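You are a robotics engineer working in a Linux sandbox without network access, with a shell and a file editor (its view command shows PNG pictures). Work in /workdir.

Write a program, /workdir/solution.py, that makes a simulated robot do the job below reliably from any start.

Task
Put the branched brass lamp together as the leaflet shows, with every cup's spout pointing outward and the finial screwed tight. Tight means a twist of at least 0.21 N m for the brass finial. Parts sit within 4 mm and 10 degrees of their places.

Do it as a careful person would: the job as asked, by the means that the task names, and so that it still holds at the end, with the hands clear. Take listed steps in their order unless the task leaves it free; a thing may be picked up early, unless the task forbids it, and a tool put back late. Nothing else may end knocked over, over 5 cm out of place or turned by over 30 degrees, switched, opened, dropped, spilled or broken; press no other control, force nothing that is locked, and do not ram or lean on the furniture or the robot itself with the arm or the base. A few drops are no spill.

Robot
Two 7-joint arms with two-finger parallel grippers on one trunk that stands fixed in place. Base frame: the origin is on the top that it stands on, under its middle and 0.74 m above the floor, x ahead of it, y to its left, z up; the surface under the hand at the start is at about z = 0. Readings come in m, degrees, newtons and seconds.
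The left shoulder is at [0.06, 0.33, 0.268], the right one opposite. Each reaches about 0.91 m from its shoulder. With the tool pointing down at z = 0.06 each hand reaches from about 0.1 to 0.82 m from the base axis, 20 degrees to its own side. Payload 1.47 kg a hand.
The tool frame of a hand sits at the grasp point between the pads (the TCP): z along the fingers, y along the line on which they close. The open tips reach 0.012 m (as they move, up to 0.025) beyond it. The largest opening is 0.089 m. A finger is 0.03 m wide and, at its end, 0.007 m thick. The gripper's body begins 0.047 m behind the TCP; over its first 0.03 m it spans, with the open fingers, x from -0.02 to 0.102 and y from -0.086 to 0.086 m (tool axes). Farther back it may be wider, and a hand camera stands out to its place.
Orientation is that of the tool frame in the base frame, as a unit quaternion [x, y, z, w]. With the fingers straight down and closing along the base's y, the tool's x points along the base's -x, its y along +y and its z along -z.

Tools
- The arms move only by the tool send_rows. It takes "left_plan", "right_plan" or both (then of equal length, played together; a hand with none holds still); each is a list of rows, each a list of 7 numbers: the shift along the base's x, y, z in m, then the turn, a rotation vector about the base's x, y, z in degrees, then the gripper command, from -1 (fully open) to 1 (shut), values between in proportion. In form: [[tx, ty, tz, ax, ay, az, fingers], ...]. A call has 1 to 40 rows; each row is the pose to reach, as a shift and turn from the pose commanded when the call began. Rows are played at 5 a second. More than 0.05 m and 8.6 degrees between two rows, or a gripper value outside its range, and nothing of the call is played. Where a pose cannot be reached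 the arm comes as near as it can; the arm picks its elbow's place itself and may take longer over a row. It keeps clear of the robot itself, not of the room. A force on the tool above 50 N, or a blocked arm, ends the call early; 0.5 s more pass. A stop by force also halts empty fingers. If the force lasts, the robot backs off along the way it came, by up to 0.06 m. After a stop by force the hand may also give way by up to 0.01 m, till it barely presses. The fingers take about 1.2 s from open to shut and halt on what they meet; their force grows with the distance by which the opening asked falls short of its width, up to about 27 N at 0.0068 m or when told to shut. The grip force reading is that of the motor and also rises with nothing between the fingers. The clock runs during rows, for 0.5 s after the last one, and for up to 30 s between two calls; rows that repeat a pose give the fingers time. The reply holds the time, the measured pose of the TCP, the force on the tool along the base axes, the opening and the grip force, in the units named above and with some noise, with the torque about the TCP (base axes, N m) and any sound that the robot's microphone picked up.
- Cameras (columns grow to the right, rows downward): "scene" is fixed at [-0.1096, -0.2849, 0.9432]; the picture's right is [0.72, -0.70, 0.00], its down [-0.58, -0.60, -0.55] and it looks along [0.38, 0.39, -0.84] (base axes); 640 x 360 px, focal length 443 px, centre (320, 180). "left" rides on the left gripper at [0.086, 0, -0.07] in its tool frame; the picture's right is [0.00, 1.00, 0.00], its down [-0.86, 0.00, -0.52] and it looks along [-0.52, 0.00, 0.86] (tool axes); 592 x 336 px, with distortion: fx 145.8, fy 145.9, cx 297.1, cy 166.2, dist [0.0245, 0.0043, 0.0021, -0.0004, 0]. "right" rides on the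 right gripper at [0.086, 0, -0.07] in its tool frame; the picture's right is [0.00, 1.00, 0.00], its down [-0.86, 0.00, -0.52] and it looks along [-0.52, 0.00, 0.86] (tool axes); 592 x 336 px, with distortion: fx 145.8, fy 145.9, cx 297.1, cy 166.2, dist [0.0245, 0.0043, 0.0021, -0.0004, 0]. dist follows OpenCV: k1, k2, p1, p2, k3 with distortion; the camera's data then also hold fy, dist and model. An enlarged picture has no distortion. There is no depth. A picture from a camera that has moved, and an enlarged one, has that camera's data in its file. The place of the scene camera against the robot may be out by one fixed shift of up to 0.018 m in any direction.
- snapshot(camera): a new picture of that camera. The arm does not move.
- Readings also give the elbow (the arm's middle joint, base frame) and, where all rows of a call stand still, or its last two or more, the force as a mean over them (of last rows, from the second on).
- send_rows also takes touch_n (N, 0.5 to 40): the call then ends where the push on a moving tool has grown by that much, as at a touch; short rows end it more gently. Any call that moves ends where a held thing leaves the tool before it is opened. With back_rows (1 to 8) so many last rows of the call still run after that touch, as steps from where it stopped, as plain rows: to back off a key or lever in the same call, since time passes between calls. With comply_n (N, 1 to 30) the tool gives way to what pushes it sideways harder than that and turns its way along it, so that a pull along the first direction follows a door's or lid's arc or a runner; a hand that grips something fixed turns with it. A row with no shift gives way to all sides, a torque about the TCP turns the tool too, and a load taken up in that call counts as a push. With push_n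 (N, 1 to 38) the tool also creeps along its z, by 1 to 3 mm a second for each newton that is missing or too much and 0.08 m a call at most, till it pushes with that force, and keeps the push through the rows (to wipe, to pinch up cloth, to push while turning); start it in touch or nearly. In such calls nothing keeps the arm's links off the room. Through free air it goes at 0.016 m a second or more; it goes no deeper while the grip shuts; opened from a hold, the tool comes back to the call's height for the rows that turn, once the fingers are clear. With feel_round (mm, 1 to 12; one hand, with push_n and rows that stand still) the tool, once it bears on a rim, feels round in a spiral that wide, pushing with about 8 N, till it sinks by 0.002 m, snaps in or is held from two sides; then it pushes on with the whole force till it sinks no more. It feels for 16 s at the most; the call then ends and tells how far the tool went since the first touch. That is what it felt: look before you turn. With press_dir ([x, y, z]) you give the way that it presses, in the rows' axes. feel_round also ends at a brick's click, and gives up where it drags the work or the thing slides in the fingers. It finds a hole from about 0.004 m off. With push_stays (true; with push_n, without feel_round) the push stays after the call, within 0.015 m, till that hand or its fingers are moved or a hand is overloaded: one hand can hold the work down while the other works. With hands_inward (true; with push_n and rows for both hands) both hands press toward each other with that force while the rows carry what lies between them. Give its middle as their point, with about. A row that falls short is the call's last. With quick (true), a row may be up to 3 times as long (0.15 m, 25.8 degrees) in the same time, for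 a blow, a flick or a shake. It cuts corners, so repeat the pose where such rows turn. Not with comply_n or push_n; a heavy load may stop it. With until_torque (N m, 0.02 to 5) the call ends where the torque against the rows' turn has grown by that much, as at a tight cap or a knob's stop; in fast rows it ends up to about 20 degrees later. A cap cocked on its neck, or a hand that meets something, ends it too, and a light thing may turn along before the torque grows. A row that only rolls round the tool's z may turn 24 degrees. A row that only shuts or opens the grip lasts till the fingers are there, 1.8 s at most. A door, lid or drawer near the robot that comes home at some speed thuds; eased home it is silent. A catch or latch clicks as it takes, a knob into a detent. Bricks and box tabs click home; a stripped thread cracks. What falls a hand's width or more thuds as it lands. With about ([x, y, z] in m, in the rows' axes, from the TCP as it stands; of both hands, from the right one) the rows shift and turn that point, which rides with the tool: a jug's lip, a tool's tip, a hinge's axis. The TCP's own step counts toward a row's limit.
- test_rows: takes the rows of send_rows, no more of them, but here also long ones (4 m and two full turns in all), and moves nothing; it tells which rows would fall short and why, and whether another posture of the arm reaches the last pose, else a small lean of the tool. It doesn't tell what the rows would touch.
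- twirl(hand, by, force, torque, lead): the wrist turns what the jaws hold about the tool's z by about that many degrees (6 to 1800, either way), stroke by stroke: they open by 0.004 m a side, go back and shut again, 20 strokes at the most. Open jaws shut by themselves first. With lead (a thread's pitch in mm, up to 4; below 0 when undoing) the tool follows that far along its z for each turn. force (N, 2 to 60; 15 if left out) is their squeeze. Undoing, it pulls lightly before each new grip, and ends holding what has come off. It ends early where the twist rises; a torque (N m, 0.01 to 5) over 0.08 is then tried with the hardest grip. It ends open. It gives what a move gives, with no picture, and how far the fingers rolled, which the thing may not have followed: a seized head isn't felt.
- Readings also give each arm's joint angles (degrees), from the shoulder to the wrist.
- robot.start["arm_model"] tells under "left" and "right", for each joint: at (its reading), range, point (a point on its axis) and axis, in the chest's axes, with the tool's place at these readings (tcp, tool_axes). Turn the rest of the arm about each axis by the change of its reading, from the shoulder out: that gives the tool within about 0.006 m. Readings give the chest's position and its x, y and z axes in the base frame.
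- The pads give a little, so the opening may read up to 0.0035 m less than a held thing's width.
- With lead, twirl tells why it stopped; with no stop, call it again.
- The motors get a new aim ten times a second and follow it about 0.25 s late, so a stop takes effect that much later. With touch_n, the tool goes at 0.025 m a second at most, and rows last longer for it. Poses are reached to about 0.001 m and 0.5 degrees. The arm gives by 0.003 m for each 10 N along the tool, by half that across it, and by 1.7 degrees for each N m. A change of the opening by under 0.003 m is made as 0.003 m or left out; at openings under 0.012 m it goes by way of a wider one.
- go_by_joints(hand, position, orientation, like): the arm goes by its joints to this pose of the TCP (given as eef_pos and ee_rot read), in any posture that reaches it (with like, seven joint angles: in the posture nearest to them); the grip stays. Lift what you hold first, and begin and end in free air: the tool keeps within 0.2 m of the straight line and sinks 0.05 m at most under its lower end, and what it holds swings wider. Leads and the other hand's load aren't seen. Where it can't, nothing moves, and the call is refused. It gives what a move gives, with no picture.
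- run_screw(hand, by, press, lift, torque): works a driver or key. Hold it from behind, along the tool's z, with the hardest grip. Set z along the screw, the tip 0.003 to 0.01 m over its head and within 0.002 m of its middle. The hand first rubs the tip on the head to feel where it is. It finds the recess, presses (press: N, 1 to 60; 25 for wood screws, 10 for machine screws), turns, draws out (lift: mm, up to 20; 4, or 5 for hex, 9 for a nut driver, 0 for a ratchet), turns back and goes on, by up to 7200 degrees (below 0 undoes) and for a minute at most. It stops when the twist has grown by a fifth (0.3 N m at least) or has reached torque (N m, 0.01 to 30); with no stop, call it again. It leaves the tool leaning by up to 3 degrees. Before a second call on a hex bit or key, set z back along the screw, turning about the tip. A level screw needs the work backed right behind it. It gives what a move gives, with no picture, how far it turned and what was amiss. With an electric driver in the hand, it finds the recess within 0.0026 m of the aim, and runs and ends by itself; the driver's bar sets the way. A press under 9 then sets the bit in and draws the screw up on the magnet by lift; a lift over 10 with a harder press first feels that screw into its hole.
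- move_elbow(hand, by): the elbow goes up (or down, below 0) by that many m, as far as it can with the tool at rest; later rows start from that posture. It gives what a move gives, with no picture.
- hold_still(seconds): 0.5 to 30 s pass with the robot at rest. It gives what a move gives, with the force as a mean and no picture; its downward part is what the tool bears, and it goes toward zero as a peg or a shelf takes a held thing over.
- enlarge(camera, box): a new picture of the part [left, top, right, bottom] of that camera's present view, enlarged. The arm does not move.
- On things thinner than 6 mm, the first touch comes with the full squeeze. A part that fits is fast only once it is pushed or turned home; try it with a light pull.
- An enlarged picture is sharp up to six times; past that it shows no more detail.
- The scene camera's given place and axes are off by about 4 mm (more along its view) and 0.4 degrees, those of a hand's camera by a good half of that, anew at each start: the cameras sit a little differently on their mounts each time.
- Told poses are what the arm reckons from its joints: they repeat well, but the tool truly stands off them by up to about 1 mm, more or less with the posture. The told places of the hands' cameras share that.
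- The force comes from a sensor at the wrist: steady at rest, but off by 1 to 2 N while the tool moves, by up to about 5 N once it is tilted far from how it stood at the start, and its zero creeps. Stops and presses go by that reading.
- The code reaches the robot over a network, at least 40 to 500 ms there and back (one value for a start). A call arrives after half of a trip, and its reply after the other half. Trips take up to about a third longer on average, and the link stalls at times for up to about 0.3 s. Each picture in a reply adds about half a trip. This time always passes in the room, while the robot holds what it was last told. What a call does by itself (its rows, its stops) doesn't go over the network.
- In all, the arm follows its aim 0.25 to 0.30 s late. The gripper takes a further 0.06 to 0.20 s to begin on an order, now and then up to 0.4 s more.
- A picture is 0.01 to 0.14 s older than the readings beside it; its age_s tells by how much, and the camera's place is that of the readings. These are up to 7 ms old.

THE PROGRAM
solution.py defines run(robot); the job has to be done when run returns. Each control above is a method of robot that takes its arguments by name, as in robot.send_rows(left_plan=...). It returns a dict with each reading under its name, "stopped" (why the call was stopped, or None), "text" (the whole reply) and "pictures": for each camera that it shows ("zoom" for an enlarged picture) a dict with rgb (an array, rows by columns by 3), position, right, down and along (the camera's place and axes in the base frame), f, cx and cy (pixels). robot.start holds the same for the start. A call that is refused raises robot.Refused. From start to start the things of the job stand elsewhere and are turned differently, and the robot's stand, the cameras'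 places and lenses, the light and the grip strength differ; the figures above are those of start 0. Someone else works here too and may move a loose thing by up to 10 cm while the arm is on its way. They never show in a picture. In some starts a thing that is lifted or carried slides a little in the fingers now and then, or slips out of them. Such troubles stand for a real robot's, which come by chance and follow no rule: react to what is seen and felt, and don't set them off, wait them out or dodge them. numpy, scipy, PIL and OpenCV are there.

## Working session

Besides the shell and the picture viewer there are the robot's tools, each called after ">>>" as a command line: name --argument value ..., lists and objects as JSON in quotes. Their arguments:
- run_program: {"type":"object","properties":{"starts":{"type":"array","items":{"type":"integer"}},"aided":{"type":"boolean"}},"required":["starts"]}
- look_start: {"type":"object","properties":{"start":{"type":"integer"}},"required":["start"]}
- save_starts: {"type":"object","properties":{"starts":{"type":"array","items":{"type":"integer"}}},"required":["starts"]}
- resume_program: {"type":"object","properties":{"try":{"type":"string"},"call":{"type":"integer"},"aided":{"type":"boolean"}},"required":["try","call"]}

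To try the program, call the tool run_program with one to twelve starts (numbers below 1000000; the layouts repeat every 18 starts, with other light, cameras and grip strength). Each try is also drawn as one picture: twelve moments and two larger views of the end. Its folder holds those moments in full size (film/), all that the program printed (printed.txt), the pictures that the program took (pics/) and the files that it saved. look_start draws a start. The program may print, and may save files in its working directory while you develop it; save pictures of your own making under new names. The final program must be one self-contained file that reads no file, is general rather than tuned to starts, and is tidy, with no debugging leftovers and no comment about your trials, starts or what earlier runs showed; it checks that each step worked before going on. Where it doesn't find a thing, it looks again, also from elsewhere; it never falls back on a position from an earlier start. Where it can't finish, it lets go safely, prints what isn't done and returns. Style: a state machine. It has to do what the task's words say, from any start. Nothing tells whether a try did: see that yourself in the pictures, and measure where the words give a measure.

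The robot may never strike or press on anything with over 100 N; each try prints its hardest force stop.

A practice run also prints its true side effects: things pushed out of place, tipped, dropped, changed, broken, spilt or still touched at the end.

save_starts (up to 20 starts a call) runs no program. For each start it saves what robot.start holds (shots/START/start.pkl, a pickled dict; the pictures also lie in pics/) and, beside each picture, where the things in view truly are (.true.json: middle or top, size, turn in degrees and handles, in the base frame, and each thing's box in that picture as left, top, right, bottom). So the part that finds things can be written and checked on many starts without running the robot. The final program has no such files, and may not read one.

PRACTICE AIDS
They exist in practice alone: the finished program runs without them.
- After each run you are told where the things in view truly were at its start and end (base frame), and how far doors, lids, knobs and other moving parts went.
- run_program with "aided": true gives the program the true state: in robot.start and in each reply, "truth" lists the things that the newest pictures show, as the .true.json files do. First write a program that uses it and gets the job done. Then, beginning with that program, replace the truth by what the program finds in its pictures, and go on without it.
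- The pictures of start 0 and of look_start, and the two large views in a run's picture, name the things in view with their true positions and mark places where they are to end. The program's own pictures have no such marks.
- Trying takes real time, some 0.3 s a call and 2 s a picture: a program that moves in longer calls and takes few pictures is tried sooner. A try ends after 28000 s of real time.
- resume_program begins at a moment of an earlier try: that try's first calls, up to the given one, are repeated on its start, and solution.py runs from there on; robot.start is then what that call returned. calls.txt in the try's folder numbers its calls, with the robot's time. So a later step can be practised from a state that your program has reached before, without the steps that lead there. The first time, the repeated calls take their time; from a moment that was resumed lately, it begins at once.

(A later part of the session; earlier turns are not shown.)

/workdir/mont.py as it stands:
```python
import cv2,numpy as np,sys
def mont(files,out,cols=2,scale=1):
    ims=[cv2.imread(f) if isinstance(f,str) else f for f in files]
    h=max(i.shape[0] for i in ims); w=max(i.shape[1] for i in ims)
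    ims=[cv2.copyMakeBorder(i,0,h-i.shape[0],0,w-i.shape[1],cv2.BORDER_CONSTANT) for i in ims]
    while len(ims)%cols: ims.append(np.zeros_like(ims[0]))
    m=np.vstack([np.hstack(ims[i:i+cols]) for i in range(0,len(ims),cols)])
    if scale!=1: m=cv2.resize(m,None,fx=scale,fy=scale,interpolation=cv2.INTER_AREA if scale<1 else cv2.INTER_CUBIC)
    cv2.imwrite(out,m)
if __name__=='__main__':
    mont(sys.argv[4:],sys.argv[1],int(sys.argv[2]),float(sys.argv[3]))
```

```bash
cd /workdir; grep -E '^ *[0-9]+\.[0-9] #' runs/017_start3/log.txt | grep -E 'STATE|PRINT|call' | cut -c1-260 | awk '$1>700' | head -150
```

```text
 705.5 #539 STATE plug right arm 9 cpu 0.2 price 0.2 lean 0 az 60 q [ 63.  -5.  -0. 137.   0.  49.   3.]
 718.0 #552    call send_rows {'touch_n': 3} [243.4  35.1 151.1] F [-0.7, -0.7, 0.7] M [0.07, -0.05, -0.04] w 0.0224 | row 5: TOUCH 
 719.3 #553    call send_rows {'touch_n': 3} [243.6  34.9 151.1] F [-0.8, -0.3, 1.1] M [0.07, -0.07, 0.0] w 0.0224 | row 3: TOUCH 
 719.3 #553 STATE let_go right arm 9 cpu 0.4 
 722.6 #556 STATE choose right arm 10 cpu 0.1 
 722.6 #556 STATE pick right cup 10 cpu 1.8 price 0.4 lean 10 az 152 q [ 73.  25.  -3. 116. -13.  41. -72.] at [266.8 144.   21.1] tilt 0 hold 0
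 740.4 #566 STATE carry right cup 10 cpu 0.4 
 745.6 #568 STATE plug right cup 10 cpu 0.1 price 0.1 lean 7 az 120 q [ 41.   1.  -0. 125.  -8.  57. -75.]
 756.7 #581    call send_rows {'touch_n': 2.5} [410.  -57.5 178.6] F [0.9, -1.4, 1.0] M [0.09, -0.01, 0.01] w 0.0411 | row 6: TOUCH 
 758.2 #582    call send_rows {'touch_n': 2.5} [409.7 -57.8 177.6] F [1.2, -1.3, 0.7] M [0.07, -0.02, 0.01] w 0.0411 | row 3: TOUCH 
 762.0 #583    call send_rows {'push_n': 8, 'feel_round': 3, 'press_dir': [0, 0, -1]} [414.8 -59.5 158.5] F [0.3, -1.1, 3.6] M [0.11, 0.04, 0.01] w 0.0411 | row 2: it sank and bears again, or is held from two sides {'the right tool went since the first touch':
 762.0 #583 STATE let_go right cup 10 cpu 0.5 
 765.5 #586 PRINT let_go: the cup sits askew
 765.5 #586 STATE choose right cup 10 cpu 0.1 
 765.5 #586 STATE pick right cup 10 cpu 0.3 price 0.1 lean 11 az 19 q [ 35.   8.   0. 118.   4.  65.  14.] at [421.9 -67.8 131.4] tilt 1 hold 0
 779.2 #594    call send_rows {} [411.1 -61.9 219. ] F [-0.2, -0.8, 0.9] M [0.12, -0.02, -0.02] w 0.0204 | row 6: the held thing left the tool 
 779.2 #594 PRINT pick: the cup slipped
 779.2 #594 STATE recover right cup 10 cpu 0.3 
 781.0 #595    call hold_still {'seconds': 1} [411.1 -62.  218.9] F [0.1, -0.8, 1.0] M [0.13, 0.0, -0.03] w 0.0 |  
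 786.3 #597 STATE survey right cup 10 cpu 0.0 
 844.1 #681 STATE choose right cup 11 cpu 8.2 
 844.1 #681 STATE pick left cup 11 cpu 0.3 price 0.6 lean 20 az -29 q [ 25.   2.  -0. 147.  -2.  51.  -3.] at [330.4 212.8  20.2] tilt 0 hold 0
 867.5 #690 STATE carry left cup 11 cpu 0.5 
 872.1 #692 STATE plug left cup 11 cpu 0.1 price 0.1 lean 21 az -2 q [ 32.  16.   1. 106.  13.  76.  26.]
 883.5 #704 STATE let_go left cup 11 cpu 0.4 
 887.0 #707 STATE choose left cup 12 cpu 0.1 
 887.0 #707 STATE pick left cup 12 cpu 0.6 price 0.5 lean 20 az 7 q [64. 37.  5. 97. 21. 54. 62.] at [ 216.4 -221.2   20.2] tilt 0 hold 0
 906.4 #717 STATE carry left cup 12 cpu 1.0 
 910.6 #719 PRINT carry: go_by_joints was refused: it found no way there; nothing moved
 910.6 #719 STATE recover left cup 12 cpu 1.0 
 912.6 #720    call hold_still {'seconds': 1} [ 215.2 -223.3  365.9] F [0.9, 0.1, -0.9] M [0.01, 0.14, -0.01] w 0.0417 |  
 912.6 #726 STATE carry left cup 12 cpu 0.2 
 923.0 #730 STATE plug left cup 12 cpu 0.9 price 0.3 lean 22 az -151 q [ 76.   2.  -0. 126. -24.  61. -61.]
 934.8 #742 STATE let_go left cup 12 cpu 0.4 
 937.9 #745 STATE choose left cup 13 cpu 0.1 
 937.9 #745 STATE pick left cup 13 cpu 0.3 price 1.1 lean 20 az -28 q [ 29.  -8.  -0. 159.   1.  49.   1.] at [264.5 215.9  19.9] tilt 0 hold 0
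 953.5 #755 STATE carry left cup 13 cpu 0.5 
 960.3 #758 STATE plug left cup 13 cpu 0.1 price 0.2 lean 21 az -121 q [ 68.  24.  -2.  94. -16.  77. -49.]
 972.7 #770 STATE let_go left cup 13 cpu 0.5 
 976.2 #773 STATE choose left cup 14 cpu 0.1 
 976.2 #773 STATE pick right cup 14 cpu 0.3 price 1.1 lean 20 az 8 q [ 17.  -7.  -0. 158.   4.  49.   5.] at [ 285.5 -253.6   19.5] tilt 0 hold 0
1004.0 #788 STATE carry right cup 14 cpu 0.4 
1010.0 #791 STATE plug right cup 14 cpu 0.1 price 0.2 lean 23 az 91 q [ 64.  25.  -1.  92. -11.  83. -25.]
1021.4 #803 STATE let_go right cup 14 cpu 0.3 
1024.7 #806 STATE choose right cup 15 cpu 0.1 
1024.7 #806 STATE pick right cup 15 cpu 0.8 price 2.7 lean 20 az 6 q [ 10. -19.  -0. 170.   2.  49.   3.] at [ 223.  -295.4   19. ] tilt 0 hold 0
1041.4 #816 STATE carry right cup 15 cpu 0.3 
1043.9 #817    call send_rows {} [ 231.3 -294.7  292.6] F [0.0, -1.0, 0.9] M [0.14, -0.02, -0.05] w 0.0204 | row 7: the held thing left the tool {'heard': 'thud'}
1043.9 #817 PRINT carry: the cup slipped
1043.9 #817 STATE recover right cup 15 cpu 0.1 
1045.7 #818    call hold_still {'seconds': 1} [ 231.4 -294.7  292.2] F [0.1, -0.8, 1.0] M [0.12, -0.02, -0.04] w 0.0 |  
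1051.0 #820 STATE survey right cup 15 cpu 0.0 
1105.3 #903 STATE choose right cup 15 cpu 9.2 
1105.3 #903 PRINT choose: no way was found to take the cup
1105.3 #903 STATE recover right cup 15 cpu 13.9 
1130.5 #904    call hold_still {'seconds': 1} [413.6 140.  380.3] F [0.3, 0.2, 0.0] M [-0.01, 0.03, -0.01] w 0.0524 |  
1132.7 #905 STATE survey right cup 15 cpu 0.0 
1196.5 #989 STATE choose right cup 15 cpu 6.0 
1196.5 #989 PRINT choose: no way was found to take the cup
1196.5 #989 STATE recover right cup 15 cpu 13.3 
1218.0 #990    call hold_still {'seconds': 1} [473.4 -10.6 380.6] F [0.3, 0.2, -0.1] M [0.0, 0.04, -0.02] w 0.0524 |  
1220.1 #991 STATE survey right cup 15 cpu 0.0 
1278.5 #1074 STATE choose right cup 15 cpu 5.9 
1278.5 #1074 STATE pick right cup 15 cpu 13.0 price 9.2 lean 38 az -4 q [  1.   7.   0. 144.   4.  67.   2.] at [ 279.6 -312.5   21. ] tilt 178 hold 1
1321.8 #1088 STATE carry right cup 15 cpu 2.9 
1321.8 #1088 STATE set_down right cup 15 cpu 0.0 
1338.1 #1100 STATE choose right cup 15 cpu 1.0 
1338.1 #1100 STATE pick right cup 15 cpu 8.6 price 12.0 lean 39 az 128 q [ -32.   -0.   -3.  157. -144.   18.  -21.] at [ 363.9 -545.7   15.5] tilt 179 hold 1
1362.7 #1112 STATE carry right cup 15 cpu 2.9 
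1362.7 #1112 STATE set_down right cup 15 cpu 0.0 
1385.8 #1127 PRINT the cup is not where it was put
1385.8 #1127 STATE survey right cup 15 cpu 4.3 
1439.7 #1210 STATE choose right cup 15 cpu 9.1 
1439.7 #1210 STATE pick right cup 15 cpu 8.0 price 4.6 lean -50 az 107 q [ -50.   43.    3.   92.   18.   91. -161.] at [ 403.8 -575.8   16.3] tilt 180 hold 1
1480.4 #1222 STATE carry right cup 15 cpu 0.3 
1480.4 #1222 STATE set_down right cup 15 cpu 0.0 
1494.1 #1232    call send_rows {'touch_n': 1.5} [ 422.4 -641.4   32.5] F [0.0, -1.0, 0.0] M [0.09, 0.05, 0.11] w 0.016 | row 7: TOUCH 
1495.3 #1233    call send_rows {'touch_n': 1.5} [ 422.5 -641.4   32.4] F [-0.2, -0.7, 0.5] M [0.1, 0.02, 0.1] w 0.016 | row 2: TOUCH 
1498.8 #1236 PRINT the cup is not where it was put
1498.8 #1236 STATE survey right cup 15 cpu 0.8 
1556.5 #1317 STATE choose right cup 15 cpu 9.8 
1556.5 #1317 STATE pick right cup 15 cpu 0.2 price 1.8 lean 41 az 18 q [-18.  39.  -5.  98. -30.  73. -26.] at [ 443.1 -625.7   18. ] tilt 61 hold 0
1592.7 #1332 STATE carry right cup 15 cpu 0.5 
1600.7 #1335 STATE plug right cup 15 cpu 0.2 price 0.6 lean -23 az -29 q [ 76.  -3.   1. 133. -27.  58. 121.]
1611.6 #1348    call send_rows {'touch_n': 2.5} [232.   43.2 172.3] F [0.0, -0.7, 0.2] M [0.11, 0.06, 0.04] w 0.0417 | row 8: TOUCH 
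1614.9 #1350 STATE let_go right cup 15 cpu 0.6 
1618.2 #1353 PRINT let_go: the cup sits askew
1618.2 #1353 STATE choose right cup 15 cpu 0.1 
1621.1 #1354    call hold_still {'seconds': 1} [230.4  40.4 221.7] F [0.2, -0.7, 0.9] M [0.11, 0.05, 0.04] w 0.052 |  
1634.5 #1360 PRINT Not done: 1 x cup not fitted, 1 x ring not fitted, 1 x dish not fitted, 1 x bead not fitted, 1 x finial not fitted, finial not screwed tight
```

View /workdir/runs/017_start3/film.png

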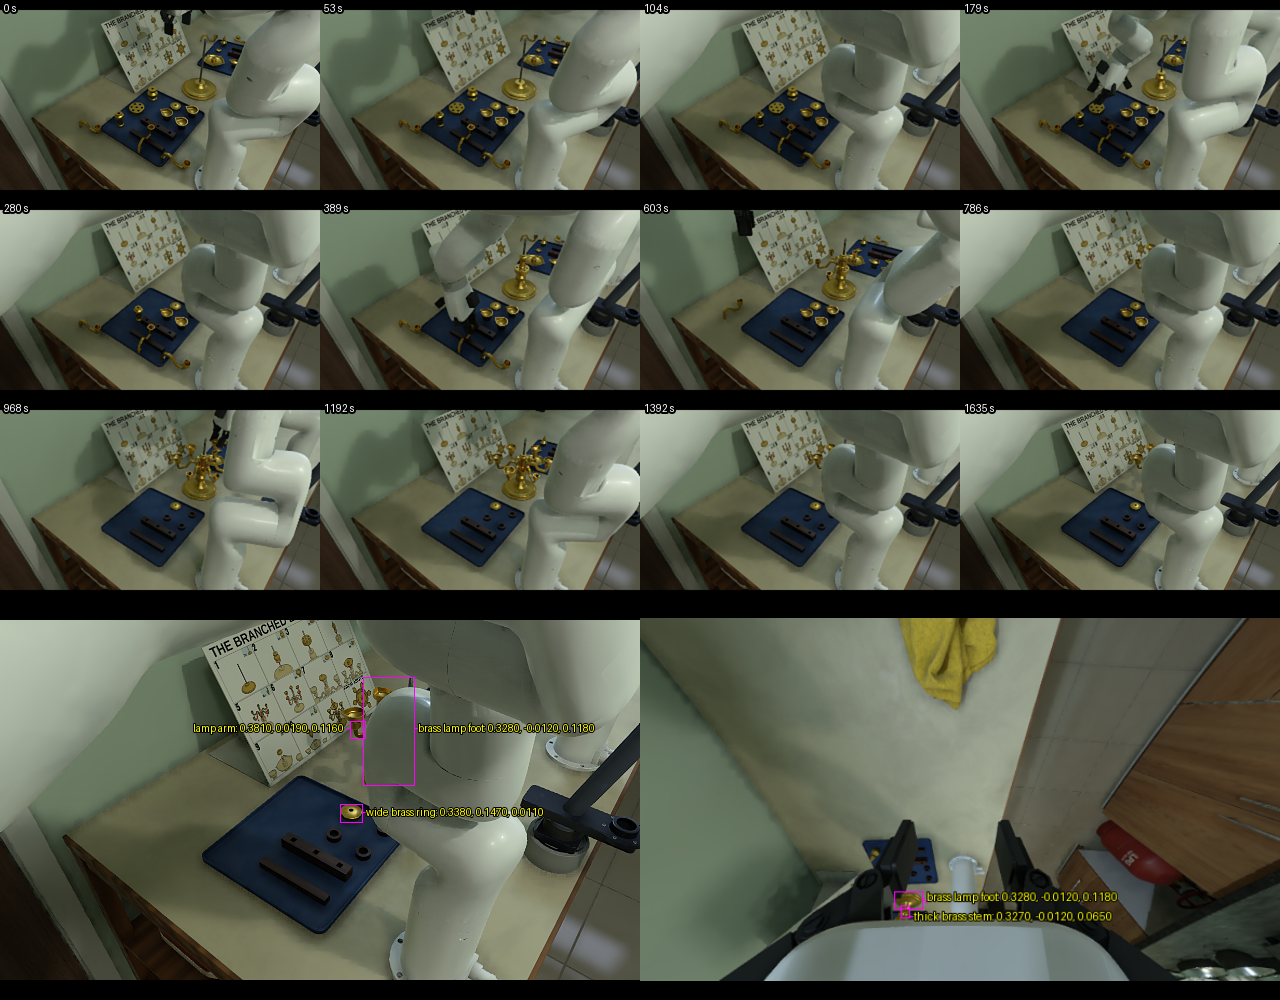

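```bash
cd /workdir; grep -E '^ *[0-9]+\.[0-9] #' runs/017_start3/log.txt | cut -c1-230 | awk '($1>700 && $1<787) || $1>1556' 
```

```text
 705.5 #539 STATE plug right arm 9 cpu 0.2 price 0.2 lean 0 az 60 q [ 63.  -5.  -0. 137.   0.  49.   3.]
 705.5 #543    fit foot [78] found 0.99 n 72 [327.3 -12.9 118. ] moved [ 1.  -1.3 -0. ] [-0.  0.  0.]
 709.0 #546    regard arm 79 found 0.96 n 180 grip [-0.   0.1 17.4] moved [-0.2  0.   0.2] [-0.   0.1 -0. ] w 22.4
 709.0 #546    fit hub [79] found 0.94 n 122 [326.9 -13.5  98.9] moved [-0.1 -0.1  0.8] [-0.  -0.   0.3]
 711.2 #548    regard arm 80 found 0.98 n 176 grip [-0.   0.1 17.3] moved [-0.  0. -0.] [-0.  -0.1 -0. ] w 22.4
 711.2 #548    fit hub [79, 80] found 0.95 n 232 [326.9 -13.4  99. ] moved [-0.   0.1  0.1] [-0. -0. -0.]
 716.1 #551    entry off [ 0.2  0.6 -8.4] [0.3 0.  0.1] short -0.2 F [-0.2 -0.6  0. ] M [0.11 0.01 0.01]
 718.0 #552    call send_rows {'touch_n': 3} [243.4  35.1 151.1] F [-0.7, -0.7, 0.7] M [0.07, -0.05, -0.04] w 0.0224 | row 5: TOUCH 
 719.3 #553    call send_rows {'touch_n': 3} [243.6  34.9 151.1] F [-0.8, -0.3, 1.1] M [0.07, -0.07, 0.0] w 0.0224 | row 3: TOUCH 
 719.3 #553    seated off [0.3 0.6 1.6] [ 0.2 -0.2  0.1] short 0.0 F [-0.8 -0.3  1.1] M [ 0.07 -0.07  0.  ]
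 719.3 #553 STATE let_go right arm 9 cpu 0.4 
 722.6 #556    fit arm [81] found 0.98 n 163 [273.3  18.9 116.9] moved [-0.5  1.  -1.6] [-1.9 -2.4 -0.2]
 722.6 #556 STATE choose right arm 10 cpu 0.1 
 722.6 #556 STATE pick right cup 10 cpu 1.8 price 0.4 lean 10 az 152 q [ 73.  25.  -3. 116. -13.  41. -72.] at [266.8 144.   21.1] tilt 0 hold 0
 731.6 #561    fit cup [82] found 0.93 n 180 [268.4 144.6  21.1] moved [1.7 0.6 0. ] [-0.  -0.1 -0.5]
 731.6 #561    fit cup [82] found 0.95 n 207 [266.4 217.1  20.6] moved [ 2.9  1.  -0.1] [-0.  -0.1 -0.1]
 731.6 #561    fit cup [82] found 0.94 n 155 [334.  214.2  20.3] moved [3.2 1.2 0.2] [-0.  -0.1  0.3]
 731.6 #561    fit ring [82] found 0.93 n 84 [337.9 146.6  12.6] moved [1.4 0.6 0.1] [ 0.  -0.  -0.3]
 731.6 #561    fit tray [82] found 0.89 n 135 [356.1 255.2  13.2] moved [3.8 2.2 0.6] [-0.1 -0.1 -0.1]
 740.4 #566    regard cup 83 found 0.93 n 205 grip [-1.5  0.1 15.3] moved [-0.6  0.1  0.9] [-0.2 -0.2 -0.2] w 41.1
 740.4 #566 STATE carry right cup 10 cpu 0.4 
 745.6 #568 STATE plug right cup 10 cpu 0.1 price 0.1 lean 7 az 120 q [ 41.   1.  -0. 125.  -8.  57. -75.]
 745.6 #572    fit foot [84] found 0.98 n 64 [328.7 -12.4 118. ] moved [1.5 0.5 0. ] [-0. -0. -0.]
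 748.9 #575    regard cup 85 found 0.98 n 206 grip [-1.8  0.  15.6] moved [-0.3 -0.   0.3] [-0.1 -0.3 -0.1] w 41.1
 748.9 #575    fit arm [85] found 0.99 n 154 [382.  -44.3 116.4] moved [-1.  -0.2 -0.1] [ 0.1 -0.1 -0.3]
 750.8 #578    regard cup 86 found 0.98 n 205 grip [-1.9 -0.  15.6] moved [-0.  -0.   0.1] [-0.   0.  -0.1] w 41.1
 750.8 #578    fit arm [85, 86] found 0.99 n 309 [381.6 -44.2 116.4] moved [-0.3  0.1 -0. ] [ 0.   0.1 -0.1]
 756.7 #581    call send_rows {'touch_n': 2.5} [410.  -57.5 178.6] F [0.9, -1.4, 1.0] M [0.09, -0.01, 0.01] w 0.0411 | row 6: TOUCH 
 758.2 #582    call send_rows {'touch_n': 2.5} [409.7 -57.8 177.6] F [1.2, -1.3, 0.7] M [0.07, -0.02, 0.01] w 0.0411 | row 3: TOUCH 
 758.2 #582    entry off [ 0.9  0.3 -3.4] [ 0.1 -0.1 -0.2] short 4.6 F [ 1.2 -1.3  0.7] M [ 0.07 -0.02  0.01]
 762.0 #583    call send_rows {'push_n': 8, 'feel_round': 3, 'press_dir': [0, 0, -1]} [414.8 -59.5 158.5] F [0.3, -1.1, 3.6] M [0.11, 0.04, 0.01] w 0.0411 | row 2: it sank and bears again, or is held from two sides {'the right too
 762.0 #583    round off [  5.4  -1.5 -22.5] [-0.   0.8  0.2] short 4.6 F [ 0.3 -1.1  3.6] M [0.11 0.04 0.01]
 762.0 #583    seated off [ 5.4 -1.5 -8.5] [-0.   0.8  0.2] short 0.0 F [ 0.3 -1.1  3.6] M [0.11 0.04 0.01]
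 762.0 #583 STATE let_go right cup 10 cpu 0.5 
 765.5 #586    fit cup [87] found 0.78 n 206 [421.9 -67.8 131.4] moved [ 0.5 -2.1  0. ] [ 0.2 -0.   3.8]
 765.5 #586 PRINT let_go: the cup sits askew
 765.5 #586 STATE choose right cup 10 cpu 0.1 
 765.5 #586 STATE pick right cup 10 cpu 0.3 price 0.1 lean 11 az 19 q [ 35.   8.   0. 118.   4.  65.  14.] at [421.9 -67.8 131.4] tilt 1 hold 0
 771.1 #590    fit cup [88] found 0.84 n 172 [413.1 -63.8 132.6] moved [-8.8  3.9  1.2] [-0.   0.1 -0.7]
 779.2 #594    call send_rows {} [411.1 -61.9 219. ] F [-0.2, -0.8, 0.9] M [0.12, -0.02, -0.02] w 0.0204 | row 6: the held thing left the tool 
 779.2 #594 PRINT pick: the cup slipped
 779.2 #594 STATE recover right cup 10 cpu 0.3 
 781.0 #595    call hold_still {'seconds': 1} [411.1 -62.  218.9] F [0.1, -0.8, 1.0] M [0.13, 0.0, -0.03] w 0.0 |  
 786.3 #597 STATE survey right cup 10 cpu 0.0 
1556.5 #1317    fit ring [170, 174, 173] found 0.89 n 184 [336.1 145.8  14.3] moved [-0.2  0.5 -0.3] [-0.   0.   0.3]
1556.5 #1317    fit dish [169, 168, 174] found 0.96 n 466 [ 382.4 -227.    18.2] moved [-1.1 -0.1  0.4] [-0.1  0.1 -0. ]
1556.5 #1317    fit finial [169, 168, 174] found 0.91 n 268 [ 415.8 -401.7   34.9] moved [-2.  -0.2 -0.8] [-0.2 -0.1 -0.4]
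1556.5 #1317    fit bead [169, 168, 174] found 0.90 n 150 [ 409.  -332.2   12.1] moved [-0.4 -0.4  0.1] [0. 0. 0.]
1556.5 #1317    fit foot [170, 174, 175] found 0.94 n 215 [324.8 -12.8 117.3] moved [-2.6 -1.5 -0.7] [ 0.2 -0.2  0. ]
1556.5 #1317    fit hub [170, 174, 175] found 0.87 n 219 [323.9 -12.6  98.3] moved [-0.9  0.2 -0.7] [-0.  -0.   1.2]
1556.5 #1317    fit arm [174, 170, 175] found 0.93 n 256 [325.5 -76.3 116. ] moved [ 0.6 -1.8  0.1] [-0.   0.1 -0.7]
1556.5 #1317    fit arm [174, 170, 175] found 0.92 n 233 [378.3 -43.1 115.8] moved [ 0.3  1.1 -0.6] [-0.1  0.1  1. ]
1556.5 #1317    fit arm [170, 174, 175] found 0.93 n 230 [377.3  18.1 115.7] moved [-1.6 -1.  -0.6] [-0.1 -0.   0.8]
1556.5 #1317    fit arm [170, 174, 171] found 0.90 n 269 [324.7  50.2 116.1] moved [ 0.8  0.6 -1.1] [0.1 0.  0.4]
1556.5 #1317    fit arm [174, 170, 175] found 0.92 n 229 [268.8 -45.6 115.5] moved [-1.8 -2.  -0.9] [ 0.1  0.1 -0.4]
1556.5 #1317    fit arm [170, 174, 175] found 0.95 n 386 [270.6  18.  117. ] moved [-0.6 -1.4  0.1] [-0.1  0.2  0.9]
1556.5 #1317    fit thick stem [170, 174, 175] found 0.94 n 47 [323.1 -13.5  64.8] moved [-1.1 -1.1  0.3] [-0.3  0.6 -0.1]
1556.5 #1317    fit hub [170, 174, 175] found 0.85 n 233 [324.4 -12.9  97.8] moved [-0.4 -0.  -1.2] [-0.3 -0.6 -1.9]
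1556.5 #1317    fit slim stem [170, 174, 175] found 0.89 n 301 [325.4 -12.8 140.5] moved [ 0.7 -0.4  0.6] [-0.3 -0.1 -0.3]
1556.5 #1317    fit arm [174, 170, 175] found 0.95 n 254 [325.3 -76.4 115.8] moved [ 0.4 -1.9 -0.1] [ 0.1  1.  -0.1]
1556.5 #1317    fit arm [174, 170, 175] found 0.93 n 228 [378.2 -43.1 115.9] moved [ 0.1  1.1 -0.4] [-0.8  0.5  1.4]
1556.5 #1317    fit arm [170, 174, 175] found 0.90 n 221 [376.7  18.  114.4] moved [-2.2 -1.1 -1.8] [ 0.7  0.6 -1. ]
1556.5 #1317    fit arm [170, 174, 171] found 0.90 n 268 [324.7  50.3 116.2] moved [ 0.8  0.7 -1. ] [0.5 0.3 0.2]
1556.5 #1317    fit arm [174, 170, 175] found 0.93 n 229 [268.8 -45.6 115.4] moved [-1.9 -1.9 -0.9] [0.3 1.1 0.1]
1556.5 #1317    fit arm [170, 174, 175] found 0.95 n 383 [270.5  18.1 117. ] moved [-0.7 -1.4  0.1] [0.2 0.9 0.9]
1556.5 #1317    fit cup [174, 170, 175] found 0.84 n 573 [413.6 -64.4 135.3] moved [ 0.7  0.4 -4.3] [-0.1 -0.8 -0. ]
1556.5 #1317    fit cup [170, 174, 171] found 0.89 n 552 [415.1  41.5 136.3] moved [-1.   1.3 -2.8] [ 0.6 -0.1  1.8]
1556.5 #1317    fit cup [174, 170, 169] found 0.79 n 447 [237.  -63.8 138.4] moved [ 3.3  1.3 -0.6] [-0.  -1.3 -2.4]
1556.5 #1317    fit cup [174, 170, 169] found 0.82 n 507 [ 326.6 -115.7  137.2] moved [ 1.7  1.1 -0.7] [ 1.2 -0.8  1.4]
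1556.5 #1317    fit cup [170, 174, 171] found 0.89 n 457 [323.6  92.5 137.6] moved [ 0.2  0.1 -2.4] [-0.7 -0.1  1.7]
1556.5 #1317    fit cup [170, 174, 175] found 0.20 n 427 [233.7  40.7 141.3] moved [-2.5  0.8  1.3] [-0.2 -0.3  0.7]
1556.5 #1317    fit cup [170, 174, 175] found 0.20 n 426 [233.   38.4 141.3] moved [-2.5  1.   1.4] [-0.  -0.3 -1.9]
1556.5 #1317    fit cup [170, 174, 175] found 0.22 n 432 [233.4  35.1 141.5] moved [-2.8  0.1  1.4] [-0.2 -0.2  1.7]
1556.5 #1317    fit cup [170, 174, 175] found 0.19 n 448 [235.8  33.6 141.2] moved [-2.2  0.4  1. ] [ 0.  -0.4  6.1]
1556.5 #1317    fit cup [170, 174, 175] found 0.22 n 452 [237.8  32.4 141.9] moved [-2.7 -0.1  1.6] [ 0.  -0.1  1.5]
1556.5 #1317    fit cup [170, 174, 175] found 0.22 n 427 [238.8  30.4 141.5] moved [-4.1 -2.7  1. ] [ 0.3 -0.4  7.6]
1556.5 #1317    fit cup [170, 174, 175] found 0.22 n 412 [241.1  36.2 141.7] moved [-3.6  1.3  1.2] [ 0.1 -0.1  6.1]
1556.5 #1317    fit cup [170, 174, 175] found 0.21 n 417 [242.4  38.4 141. ] moved [-2.9  1.   0.6] [  0.1  -0.1 -12.3]
1556.5 #1317    fit cup [170, 174, 175] found 0.19 n 442 [243.4  42.4 141.7] moved [-1.3  2.6  1.4] [-0.2 -0.2 -0.4]
1556.5 #1317    fit cup [170, 174, 175] found 0.20 n 446 [240.8  42.8 141.5] moved [-2.1  1.2  1.3] [-0.  -0.1 -0.9]
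1556.5 #1317    fit cup [170, 174, 171] found 0.23 n 428 [239.6  45.3 140.3] moved [-0.8  3.   0.2] [-0.3 -0.2 -5.2]
1556.5 #1317    fit cup [170, 174, 175] found 0.20 n 435 [235.8  42.7 141.4] moved [-2.2  1.   1.4] [-0.1 -0.3 -1.9]
1556.5 #1317    find 0.96 (0.79, 'cup') [ 443.1 -625.7   16.2] tilt 61 yaw 166
1556.5 #1317 STATE choose right cup 15 cpu 9.8 
1556.5 #1317 STATE pick right cup 15 cpu 0.2 price 1.8 lean 41 az 18 q [-18.  39.  -5.  98. -30.  73. -26.] at [ 443.1 -625.7   18. ] tilt 61 hold 0
1583.5 #1327    fit cup [176] found 0.77 n 193 [ 442.5 -626.7   18.1] moved [-0.5 -1.   0. ] [1.  0.2 0.1]
1592.7 #1332    regard cup 177 found 0.83 n 202 grip [ 7.1  0.1 14. ] moved [-1.   0.1 -1.3] [  2.7   0.1 -12.9] w 41.7
1592.7 #1332 STATE carry right cup 15 cpu 0.5 
1600.7 #1335 STATE plug right cup 15 cpu 0.2 price 0.6 lean -23 az -29 q [ 76.  -3.   1. 133. -27.  58. 121.]
1600.7 #1339    fit foot [178] found 0.98 n 66 [327.5 -10.8 117.9] moved [ 2.3  1.6 -0.1] [ 0.1 -0.   0. ]
1603.7 #1342    regard cup 179 found 0.95 n 203 grip [ 7.3 -0.  14.1] moved [ 0.2 -0.1  0.1] [ 2.8 -0.1 -8.7] w 41.7
1603.7 #1342    fit arm [179] found 0.98 n 99 [272.5  19.5 116.7] moved [-1.1 -1.7 -0.3] [1.1 1.4 0.9]
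1606.1 #1345    regard cup 180 found 0.96 n 203 grip [ 7.4 -0.  14. ] moved [ 0.1  0.  -0.1] [-0.   0.2  0. ] w 41.7
1606.1 #1345    fit arm [179, 180] found 0.96 n 190 [272.4  19.7 116.7] moved [-0.1  0.1  0. ] [ 0.2  0.3 -0. ]
1611.6 #1348    call send_rows {'touch_n': 2.5} [232.   43.2 172.3] F [0.0, -0.7, 0.2] M [0.11, 0.06, 0.04] w 0.0417 | row 8: TOUCH 
1613.0 #1349    entry off [ 0.1  0.7 -7.3] [ 0.2 -0.1  0.1] short 0.6 F [-0.9 -0.4  0.5] M [0.16 0.07 0.05]
1614.9 #1350    seated off [-0.2  0.3 -2.1] [ 0.2 -0.1  0.1] short 0.0 F [ 0.  -0.7  0.1] M [0.14 0.07 0.05]
1614.9 #1350 STATE let_go right cup 15 cpu 0.6 
1618.2 #1353    fit cup [181] found 1.00 n 203 [236.3  39.9 137.2] moved [-1.5  0.8 -1.9] [-0.1 -0.2  2.1]
1618.2 #1353 PRINT let_go: the cup sits askew
1618.2 #1353 STATE choose right cup 15 cpu 0.1 
1621.1 #1354    call hold_still {'seconds': 1} [230.4  40.4 221.7] F [0.2, -0.7, 0.9] M [0.11, 0.05, 0.04] w 0.052 |  
1634.5 #1360 PRINT Not done: 1 x cup not fitted, 1 x ring not fitted, 1 x dish not fitted, 1 x bead not fitted, 1 x finial not fitted, finial not screwed tight
```

```bash
cd /workdir; for s in 1 2 3 4 6 8; do echo == $s; grep -E '^ *[0-9]+\.[0-9] #' runs/017_start$s/log.txt | grep -E 'PRINT|left the tool|blocked|feel_round' | cut -c1-230; done; cat t19.py; cat dev.py
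```

```text
== 1
 537.4 #363    call send_rows {'push_n': 8, 'feel_round': 3, 'press_dir': [0, 0, -1]} [ 212.4 -120.4  146.5] F [2.1, 1.1, 2.3] M [0.03, 0.01, 0.03] w 0.0235 | row 2: it sank and bears again, or is held from two sides {'the right t
 909.2 #598    call send_rows {'push_n': 8, 'feel_round': 3, 'press_dir': [0, 0, -1]} [290.9 -72.  201.6] F [-0.2, 0.8, -0.6] M [0.05, 0.07, -0.04] w 0.0415 | row 2: it sank and bears again, or is held from two sides {'the right t
 983.8 #647    call send_rows {} [ 420.3 -396.1  245.4] F [0.6, -0.2, -0.7] M [0.03, 0.11, -0.01] w 0.0 | row 6: the held thing left the tool {'heard': 'thud'}
 983.8 #647 PRINT carry: the bead slipped
1142.6 #785    call send_rows {'push_n': 8, 'feel_round': 3, 'press_dir': [0, 0, -1]} [295.4 -72.5 233.3] F [0.8, -0.4, 0.7] M [-0.01, 0.18, 0.01] w 0.0286 | row 2: it sank and bears again, or is held from two sides {'the right to
1443.7 #911 PRINT The lamp is put together and its finial is tight.
== 2
 331.6 #277    call send_rows {'push_n': 8, 'feel_round': 3, 'press_dir': [0, 0, -1]} [295.5 210.4 136.8] F [-0.1, -0.6, 2.2] M [0.04, -0.07, 0.01] w 0.0227 | row 2: it sank and bears again, or is held from two sides {'the left to
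 369.5 #307    call send_rows {'push_n': 8, 'feel_round': 3, 'press_dir': [0, 0, -1]} [353.8  17.1 138.4] F [-1.6, 0.7, 2.3] M [0.03, -0.14, -0.01] w 0.0227 | row 2: it sank and bears again, or is held from two sides {'the left to
 456.4 #374    call send_rows {'push_n': 8, 'feel_round': 3, 'press_dir': [0, 0, -1]} [209.1 120.  140.7] F [0.5, 0.0, 1.5] M [0.01, -0.01, -0.02] w 0.0225 | row 2: it sank and bears again, or is held from two sides {'the right to
 749.8 #580    call send_rows {'push_n': 8, 'feel_round': 3, 'press_dir': [0, 0, -1]} [308.4 109.9 201.4] F [-0.5, 0.1, 1.9] M [-0.05, -0.13, -0.02] w 0.0395 | row 2: it sank and bears again, or is held from two sides {'the left t
 806.1 #617    call send_rows {'push_n': 8, 'feel_round': 3, 'press_dir': [0, 0, -1]} [310.2 109.9 216.5] F [0.1, 0.7, -2.1] M [0.01, -0.1, 0.01] w 0.0235 | row 2: it sank and bears again, or is held from two sides {'the right too
1165.6 #805 PRINT The lamp is put together and its finial is tight.
== 3
 232.1 #166 PRINT pick: the slim stem is not where it was
 342.8 #279 PRINT thread: the slim stem does not come to rest at its place
 562.7 #440    call send_rows {'push_n': 8, 'feel_round': 3, 'press_dir': [0, 0, -1]} [326.3  87.  142.6] F [0.2, -0.1, 2.3] M [-0.01, 0.02, 0.02] w 0.0228 | row 2: it sank and bears again, or is held from two sides {'the left too
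 762.0 #583    call send_rows {'push_n': 8, 'feel_round': 3, 'press_dir': [0, 0, -1]} [414.8 -59.5 158.5] F [0.3, -1.1, 3.6] M [0.11, 0.04, 0.01] w 0.0411 | row 2: it sank and bears again, or is held from two sides {'the right too
 765.5 #586 PRINT let_go: the cup sits askew
 779.2 #594    call send_rows {} [411.1 -61.9 219. ] F [-0.2, -0.8, 0.9] M [0.12, -0.02, -0.02] w 0.0204 | row 6: the held thing left the tool 
 779.2 #594 PRINT pick: the cup slipped
 910.6 #719 PRINT carry: go_by_joints was refused: it found no way there; nothing moved
1043.9 #817    call send_rows {} [ 231.3 -294.7  292.6] F [0.0, -1.0, 0.9] M [0.14, -0.02, -0.05] w 0.0204 | row 7: the held thing left the tool {'heard': 'thud'}
1043.9 #817 PRINT carry: the cup slipped
1105.3 #903 PRINT choose: no way was found to take the cup
1196.5 #989 PRINT choose: no way was found to take the cup
1385.8 #1127 PRINT the cup is not where it was put
1498.8 #1236 PRINT the cup is not where it was put
1618.2 #1353 PRINT let_go: the cup sits askew
1634.5 #1360 PRINT Not done: 1 x cup not fitted, 1 x ring not fitted, 1 x dish not fitted, 1 x bead not fitted, 1 x finial not fitted, finial not screwed tight
== 4
 260.3 #170    call send_rows {} [405.7 385.9 117.1] F [-0.7, -0.1, -0.6] M [-0.02, 0.0, -0.04] w 0.0 | row 6: the held thing left the tool 
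 260.3 #170 PRINT pick: the slim stem slipped
 811.3 #546    call send_rows {} [502.3 422.5  74.9] F [0.2, -0.5, -1.4] M [0.06, 0.09, -0.04] w 0.0228 | row 3: the arm was blocked {'the left wrist leant on something, up to 12 N': '', 'stops so far': 1}
 811.3 #546 PRINT set_down: the left arm was stopped: stopped in row 3 (left hand): the arm was blocked; the commanded pose is now the measured one
 922.0 #622    call send_rows {'push_n': 8, 'feel_round': 3, 'press_dir': [0, 0, -1]} [222.1  66.3 142.4] F [1.3, -0.6, 0.9] M [0.07, 0.01, -0.01] w 0.0228 | row 2: it sank and bears again, or is held from two sides {'the left too
1080.5 #719 PRINT carry: go_by_joints was refused: it found no way there; nothing moved
1082.8 #727 PRINT carry: go_by_joints was refused: it found no way there; nothing moved
1778.5 #1111 PRINT The lamp is put together and its finial is tight.
== 6
 517.4 #389    call send_rows {'push_n': 8, 'feel_round': 3, 'press_dir': [0, 0, -1]} [277.9 115.2 144.2] F [-0.5, 0.4, 2.0] M [0.03, 0.04, -0.08] w 0.0229 | row 2: it sank and bears again, or is held from two sides {'the right to
 520.5 #392 PRINT choose: no arm is in sight
 626.8 #508    call send_rows {'push_n': 8, 'feel_round': 3, 'press_dir': [0, 0, -1]} [194.   69.  138.1] F [-0.2, 0.1, 3.2] M [-0.09, 0.05, -0.06] w 0.0229 | row 2: it sank and bears again, or is held from two sides {'the right t
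1017.1 #779 PRINT pick: the fingers missed the bead
1442.9 #1053 PRINT The lamp is put together and its finial is tight.
== 8
 578.5 #362    call send_rows {'push_n': 8, 'feel_round': 3, 'press_dir': [0, 0, -1]} [339.1 -25.7 141.4] F [0.1, 0.2, 2.1] M [-0.01, 0.02, -0.01] w 0.0228 | row 2: it sank and bears again, or is held from two sides {'the right to
 764.9 #472    call send_rows {} [ 331.6 -157.7  104. ] F [0.1, -0.1, -0.1] M [0.01, 0.05, 0.0] w 0.0027 | row 6: the held thing left the tool 
 764.9 #472 PRINT pick: the cup slipped
1048.6 #674 PRINT choose: no way was found to take the cup
1136.1 #761 PRINT choose: no way was found to take the cup
1231.4 #847 PRINT choose: no way was found to take the cup
1327.3 #932 PRINT choose: no way was found to take the cup
1425.5 #1021 PRINT choose: no way was found to take the cup
1450.0 #1026 PRINT Not done: 1 x cup not fitted, 1 x ring not fitted, 1 x dish not fitted, 1 x bead not fitted, 1 x finial not fitted, finial not screwed tight
exec(open('dev.py').read())
def show(run,s,ns,out='m0.png',h=420,cols=3):
    V=views(run,s); ims=[]
    for n in ns:
        v=V[n]; v.load=[]
        im=draw(v,[(KINDS[k].shape,Pose(*p)) for k,p in v.info['fits'] if k in KINDS])
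        cv2.putText(im,str(n),(5,20),0,.7,(255,255,255),2)
        k=min(640/im.shape[1],h/im.shape[0]); im=cv2.resize(im,None,fx=k,fy=k,interpolation=cv2.INTER_AREA)
        c=np.zeros((h,640,3),np.uint8); c[:im.shape[0],:im.shape[1]]=im[:h,:640]; ims.append(c)
    while len(ims)%cols: ims.append(ims[0]*0)
    cv2.imwrite(out,np.vstack([np.hstack(ims[i:i+cols]) for i in range(0,len(ims),cols)]))
if __name__=='__main__':
    show(sys.argv[1],sys.argv[2],[int(a) for a in sys.argv[3:]],cols=2)
import glob,os,sys,time
for _f in sorted(glob.glob('/workdir/src/[0-9]*.py')): exec(compile(open(_f).read(),_f,'exec'))
import pickle
exec(open('/workdir/exp/state.py').read())
TRACE=lambda *a:None
from mont import mont
np.set_printoptions(precision=4,suppress=True,linewidth=200)
def load(run,name='log.pkl'): return pickle.load(open(glob.glob(f'/workdir/runs/{run}*')[0]+'/'+name,'rb'))
def told(pic):
    return Pose(pic['position'],Rotation.from_matrix(np.array([pic['right'],pic['down'],pic['along']]).T).as_matrix())
def draw(view,items,im=None,gain=1.3,up=1,others=()):
    if im is None:
        im=np.clip(view.rgb[:,:,::-1]*float(gain),0,255).astype(np.uint8)
        if up!=1: im=cv2.resize(im,None,fx=up,fy=up,interpolation=cv2.INTER_CUBIC)
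    for shape,pose in items:
        e=Edges(view,shape,pose,0.001,others)
        ok=(e.strength*np.exp(-.5*(e.offset/1.3)**2)).max(1)>.2 if len(e.points) else []
        for p,k in zip(e.pixels,ok):
            cv2.circle(im,tuple(int(x) for x in np.round(((p+.5)*up-.5)*16)),16,(255,255,0) if k else (0,0,255),-1,cv2.LINE_AA,4)
    return im
def ortho(view,o,ex,ey,xr,yr,res=0.0001,grid=0.005,gain=1.0):
    xs=np.arange(xr[0],xr[1],res); ys=np.arange(yr[1],yr[0],-res)
    P=np.array(o)+xs[None,:,None]*np.array(ex)+ys[:,None,None]*np.array(ey)
    uv=view.project(P)[0].astype(np.float32)
    im=cv2.remap(np.clip(view.rgb[:,:,::-1]*float(gain),0,255).astype(np.uint8),uv,None,cv2.INTER_CUBIC)
    if grid:
        ov=im.copy()
        for x in np.arange(np.ceil(xr[0]/grid),xr[1]/grid)*grid:
            u=int(round((x-xr[0])/res)); cv2.line(ov,(u,0),(u,im.shape[0]),(255,255,255),1)
            for I in (im,ov): cv2.putText(I,'%d'%round(x*1e3),(u+1,12),0,.35,(0,255,255),1)
        for y in np.arange(np.ceil(yr[0]/grid),yr[1]/grid)*grid:
            v=int(round((yr[1]-y)/res)); cv2.line(ov,(0,v),(im.shape[1],v),(255,255,255),1)
            for I in (im,ov): cv2.putText(I,'%d'%round(y*1e3),(1,v-2),0,.35,(0,255,255),1)
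        im=cv2.addWeighted(im,.7,ov,.3,0)
    return im
def toolpose(l,h=None):
    h=h or l['hand']; return Pose(l['r'][h+'_eef_pos'],Rotation.from_quat(l['r'][h+'_ee_rot']).as_matrix())
from scipy.optimize import least_squares
def shapefit(make,v0,obs,prior=1.0,rounds=3,free=None,reach=0.0015):
    """obs: list of (views, pose, doubt or None, key); fits shape parameters and poses."""
    v=np.array(v0,float); v0=v.copy(); poses=[o[1] for o in obs]
    for rd in range(rounds):
        rows=[]
        for i,(views,_,D,key) in enumerate(obs):
            sh=make(v,key); shs=[make(v+0.05*np.eye(len(v))[j],key) for j in range(len(v))]
            if D is not None and rd==0: poses[i]=fit(views,sh,poses[i],D).pose
            for w in views:
                e=Edges(w,sh,poses[i],reach,count=500)
                if not len(e.points): continue
                def pts(s):
                    en=poses[i](s.points[sh.edges[e.edge]]); return en[:,0]+e.share[:,None]*(en[:,1]-en[:,0])
                Js=np.array([((pts(s)-e.points)*e.pull).sum(1)/0.05 for s in shs]).T
                Jp=np.zeros((len(Js),6*len(obs)))
                if D is not None: Jp[:,6*i:6*i+6]=np.c_[e.pull,np.cross(e.points-poses[i](sh.middle),e.pull)]@D
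                rows.append((np.c_[Js*prior,Jp],e.offset,e.strength))
        J=np.vstack([r[0] for r in rows]); off=np.vstack([r[1] for r in rows]); st=np.vstack([r[2] for r in rows])**2
        x=np.zeros(J.shape[1]); x0=np.r_[(v-v0)/prior,np.zeros(6*len(obs))]
        for wd in np.geomspace(4 if rd==0 else 2,1.2,15):
            miss=off-(J@x)[:,None]; W=st*np.exp(-.5*(miss/wd)**2); W/=W.sum(1,keepdims=True)+.1
            x+=np.linalg.solve(.25/wd**2*(J.T*W.sum(1))@J+np.eye(len(x)),.25/wd**2*(W*miss).sum(1)@J-(x+x0))
        for i,(views,_,D,key) in enumerate(obs):
            if D is not None:
                s=D@x[len(v)+6*i:len(v)+6*i+6]; poses[i]=poses[i].turned(Rotation.from_rotvec(s[3:]).as_matrix(),poses[i](make(v,key).middle)).shifted(s[:3])
        v=v+x[:len(v)]*prior
    print('rms',np.sqrt((W*miss**2).sum()/W.sum()),'inl',(W.sum(1)>.3).mean())
    return v,poses
def calib(ls):
    o=[]
    for l in ls:
        v=View(l['pic'],MOUNT); f=fit([v],fingers(l['r'][l['hand']+'_width']),Pose(),spread([.003,.003,.005],[.1,.1,.2],MOUNT.R),tries=100)
        C=MOUNT.inv()*f.pose.inv()*MOUNT; print('calib',l['hand'],l['tag'],C.p*1e3,Rotation.from_matrix(C.R).as_rotvec(degrees=True),round(f.found,2),f.count); o.append(C)
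    return o
def views(run,start=None):
    d=glob.glob(f'/workdir/runs/{run}*' if start is None else f'/workdir/runs/{run}_start{start}')[0]
    out=[]
    for n,l in enumerate(pickle.load(open(d+'/views.pkl','rb'))):
        tool=Pose(*l['tool']); v=View(cv2.imread(d+'/v%03d.png'%n)[:,:,::-1].copy(),l['f'],l['centre'],tool,Pose(*l['mount']),l['width'])
        v.load=[(KINDS[l['held'][0]].shape,tool*Pose(*l['held'][1]))] if l.get('held') else []; v.info=l; v.number=n; out.append(v)
    return out
def truths(s):
    import json
    d={}
    for f in glob.glob(f'/workdir/shots/{s%18}/pics/*.true.json'):
        for t in json.load(open(f))['things']: d[(t['name'],tuple(t['centre']))]=t
    return list(d.values())
def calibrated(run,s,rot=False):
    V=views(run,s); F=np.array([t for t in truths(s) if 'foot' in t['name']][0]['centre'])*[1,1,0]
    for k in (0,8):
        v=V[k]; w=v.info['width']; keep=v.fingers; v.fingers=[]
        f=fit([v],fingers(w),v.tool,spread([.003,.003,.005],[.1,.1,.3],v.camera.R),tries=100); v.fingers=keep
        mount=f.pose.inv()*v.camera; A=[];b=[]
        for u in V[k+5:k+8]:
            u.camera=u.tool*mount
            g=fit([u],FOOT.shape,Pose(F),spread(.004,[.5,.5,0]))
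            A.append(np.c_[np.eye(3),np.cross(g.pose.p-u.tool.p,u.tool.R.T).T]); b.append(g.pose.p)
        A=np.vstack(A+[np.c_[np.zeros((3,3)),np.eye(3)*.1]]); b=np.concatenate(b+[np.zeros(3)])
        x=np.linalg.lstsq(A,b,rcond=None)[0]
        if rot: mount=mount.turned(Rotation.from_rotvec(x[3:]).as_matrix(),np.zeros(3))
        for u in V[k:k+8]: u.camera=u.tool*mount
    return V,F
def rundir(run,s): return glob.glob(f'/workdir/runs/{run}*_start{s}')[0]
class FakeRobot:
    Refused=KeyError
    def __init__(self,start): self.start=start
def offline(run,s,k=-1):
    d=rundir(run,s); job=Job(FakeRobot(pickle.load(open(d+'/start.pkl','rb'))))
    st=pickle.load(open(d+'/states.pkl','rb')); state=load_state(job,st[k][1]); return job,state
def mm(v): return np.round(np.asarray(v)*1e3,1)
def put(hand,joints):
    p,R=hand.chain.forward(joints)[:2]; r=hand.link.readings; hand.bias=np.zeros(3)
    r[hand.name+'_joint angles']=list(joints); r[hand.name+'_eef_pos']=p[0]; r[hand.name+'_ee_rot']=Rotation.from_matrix(R[0]).as_quat()
```

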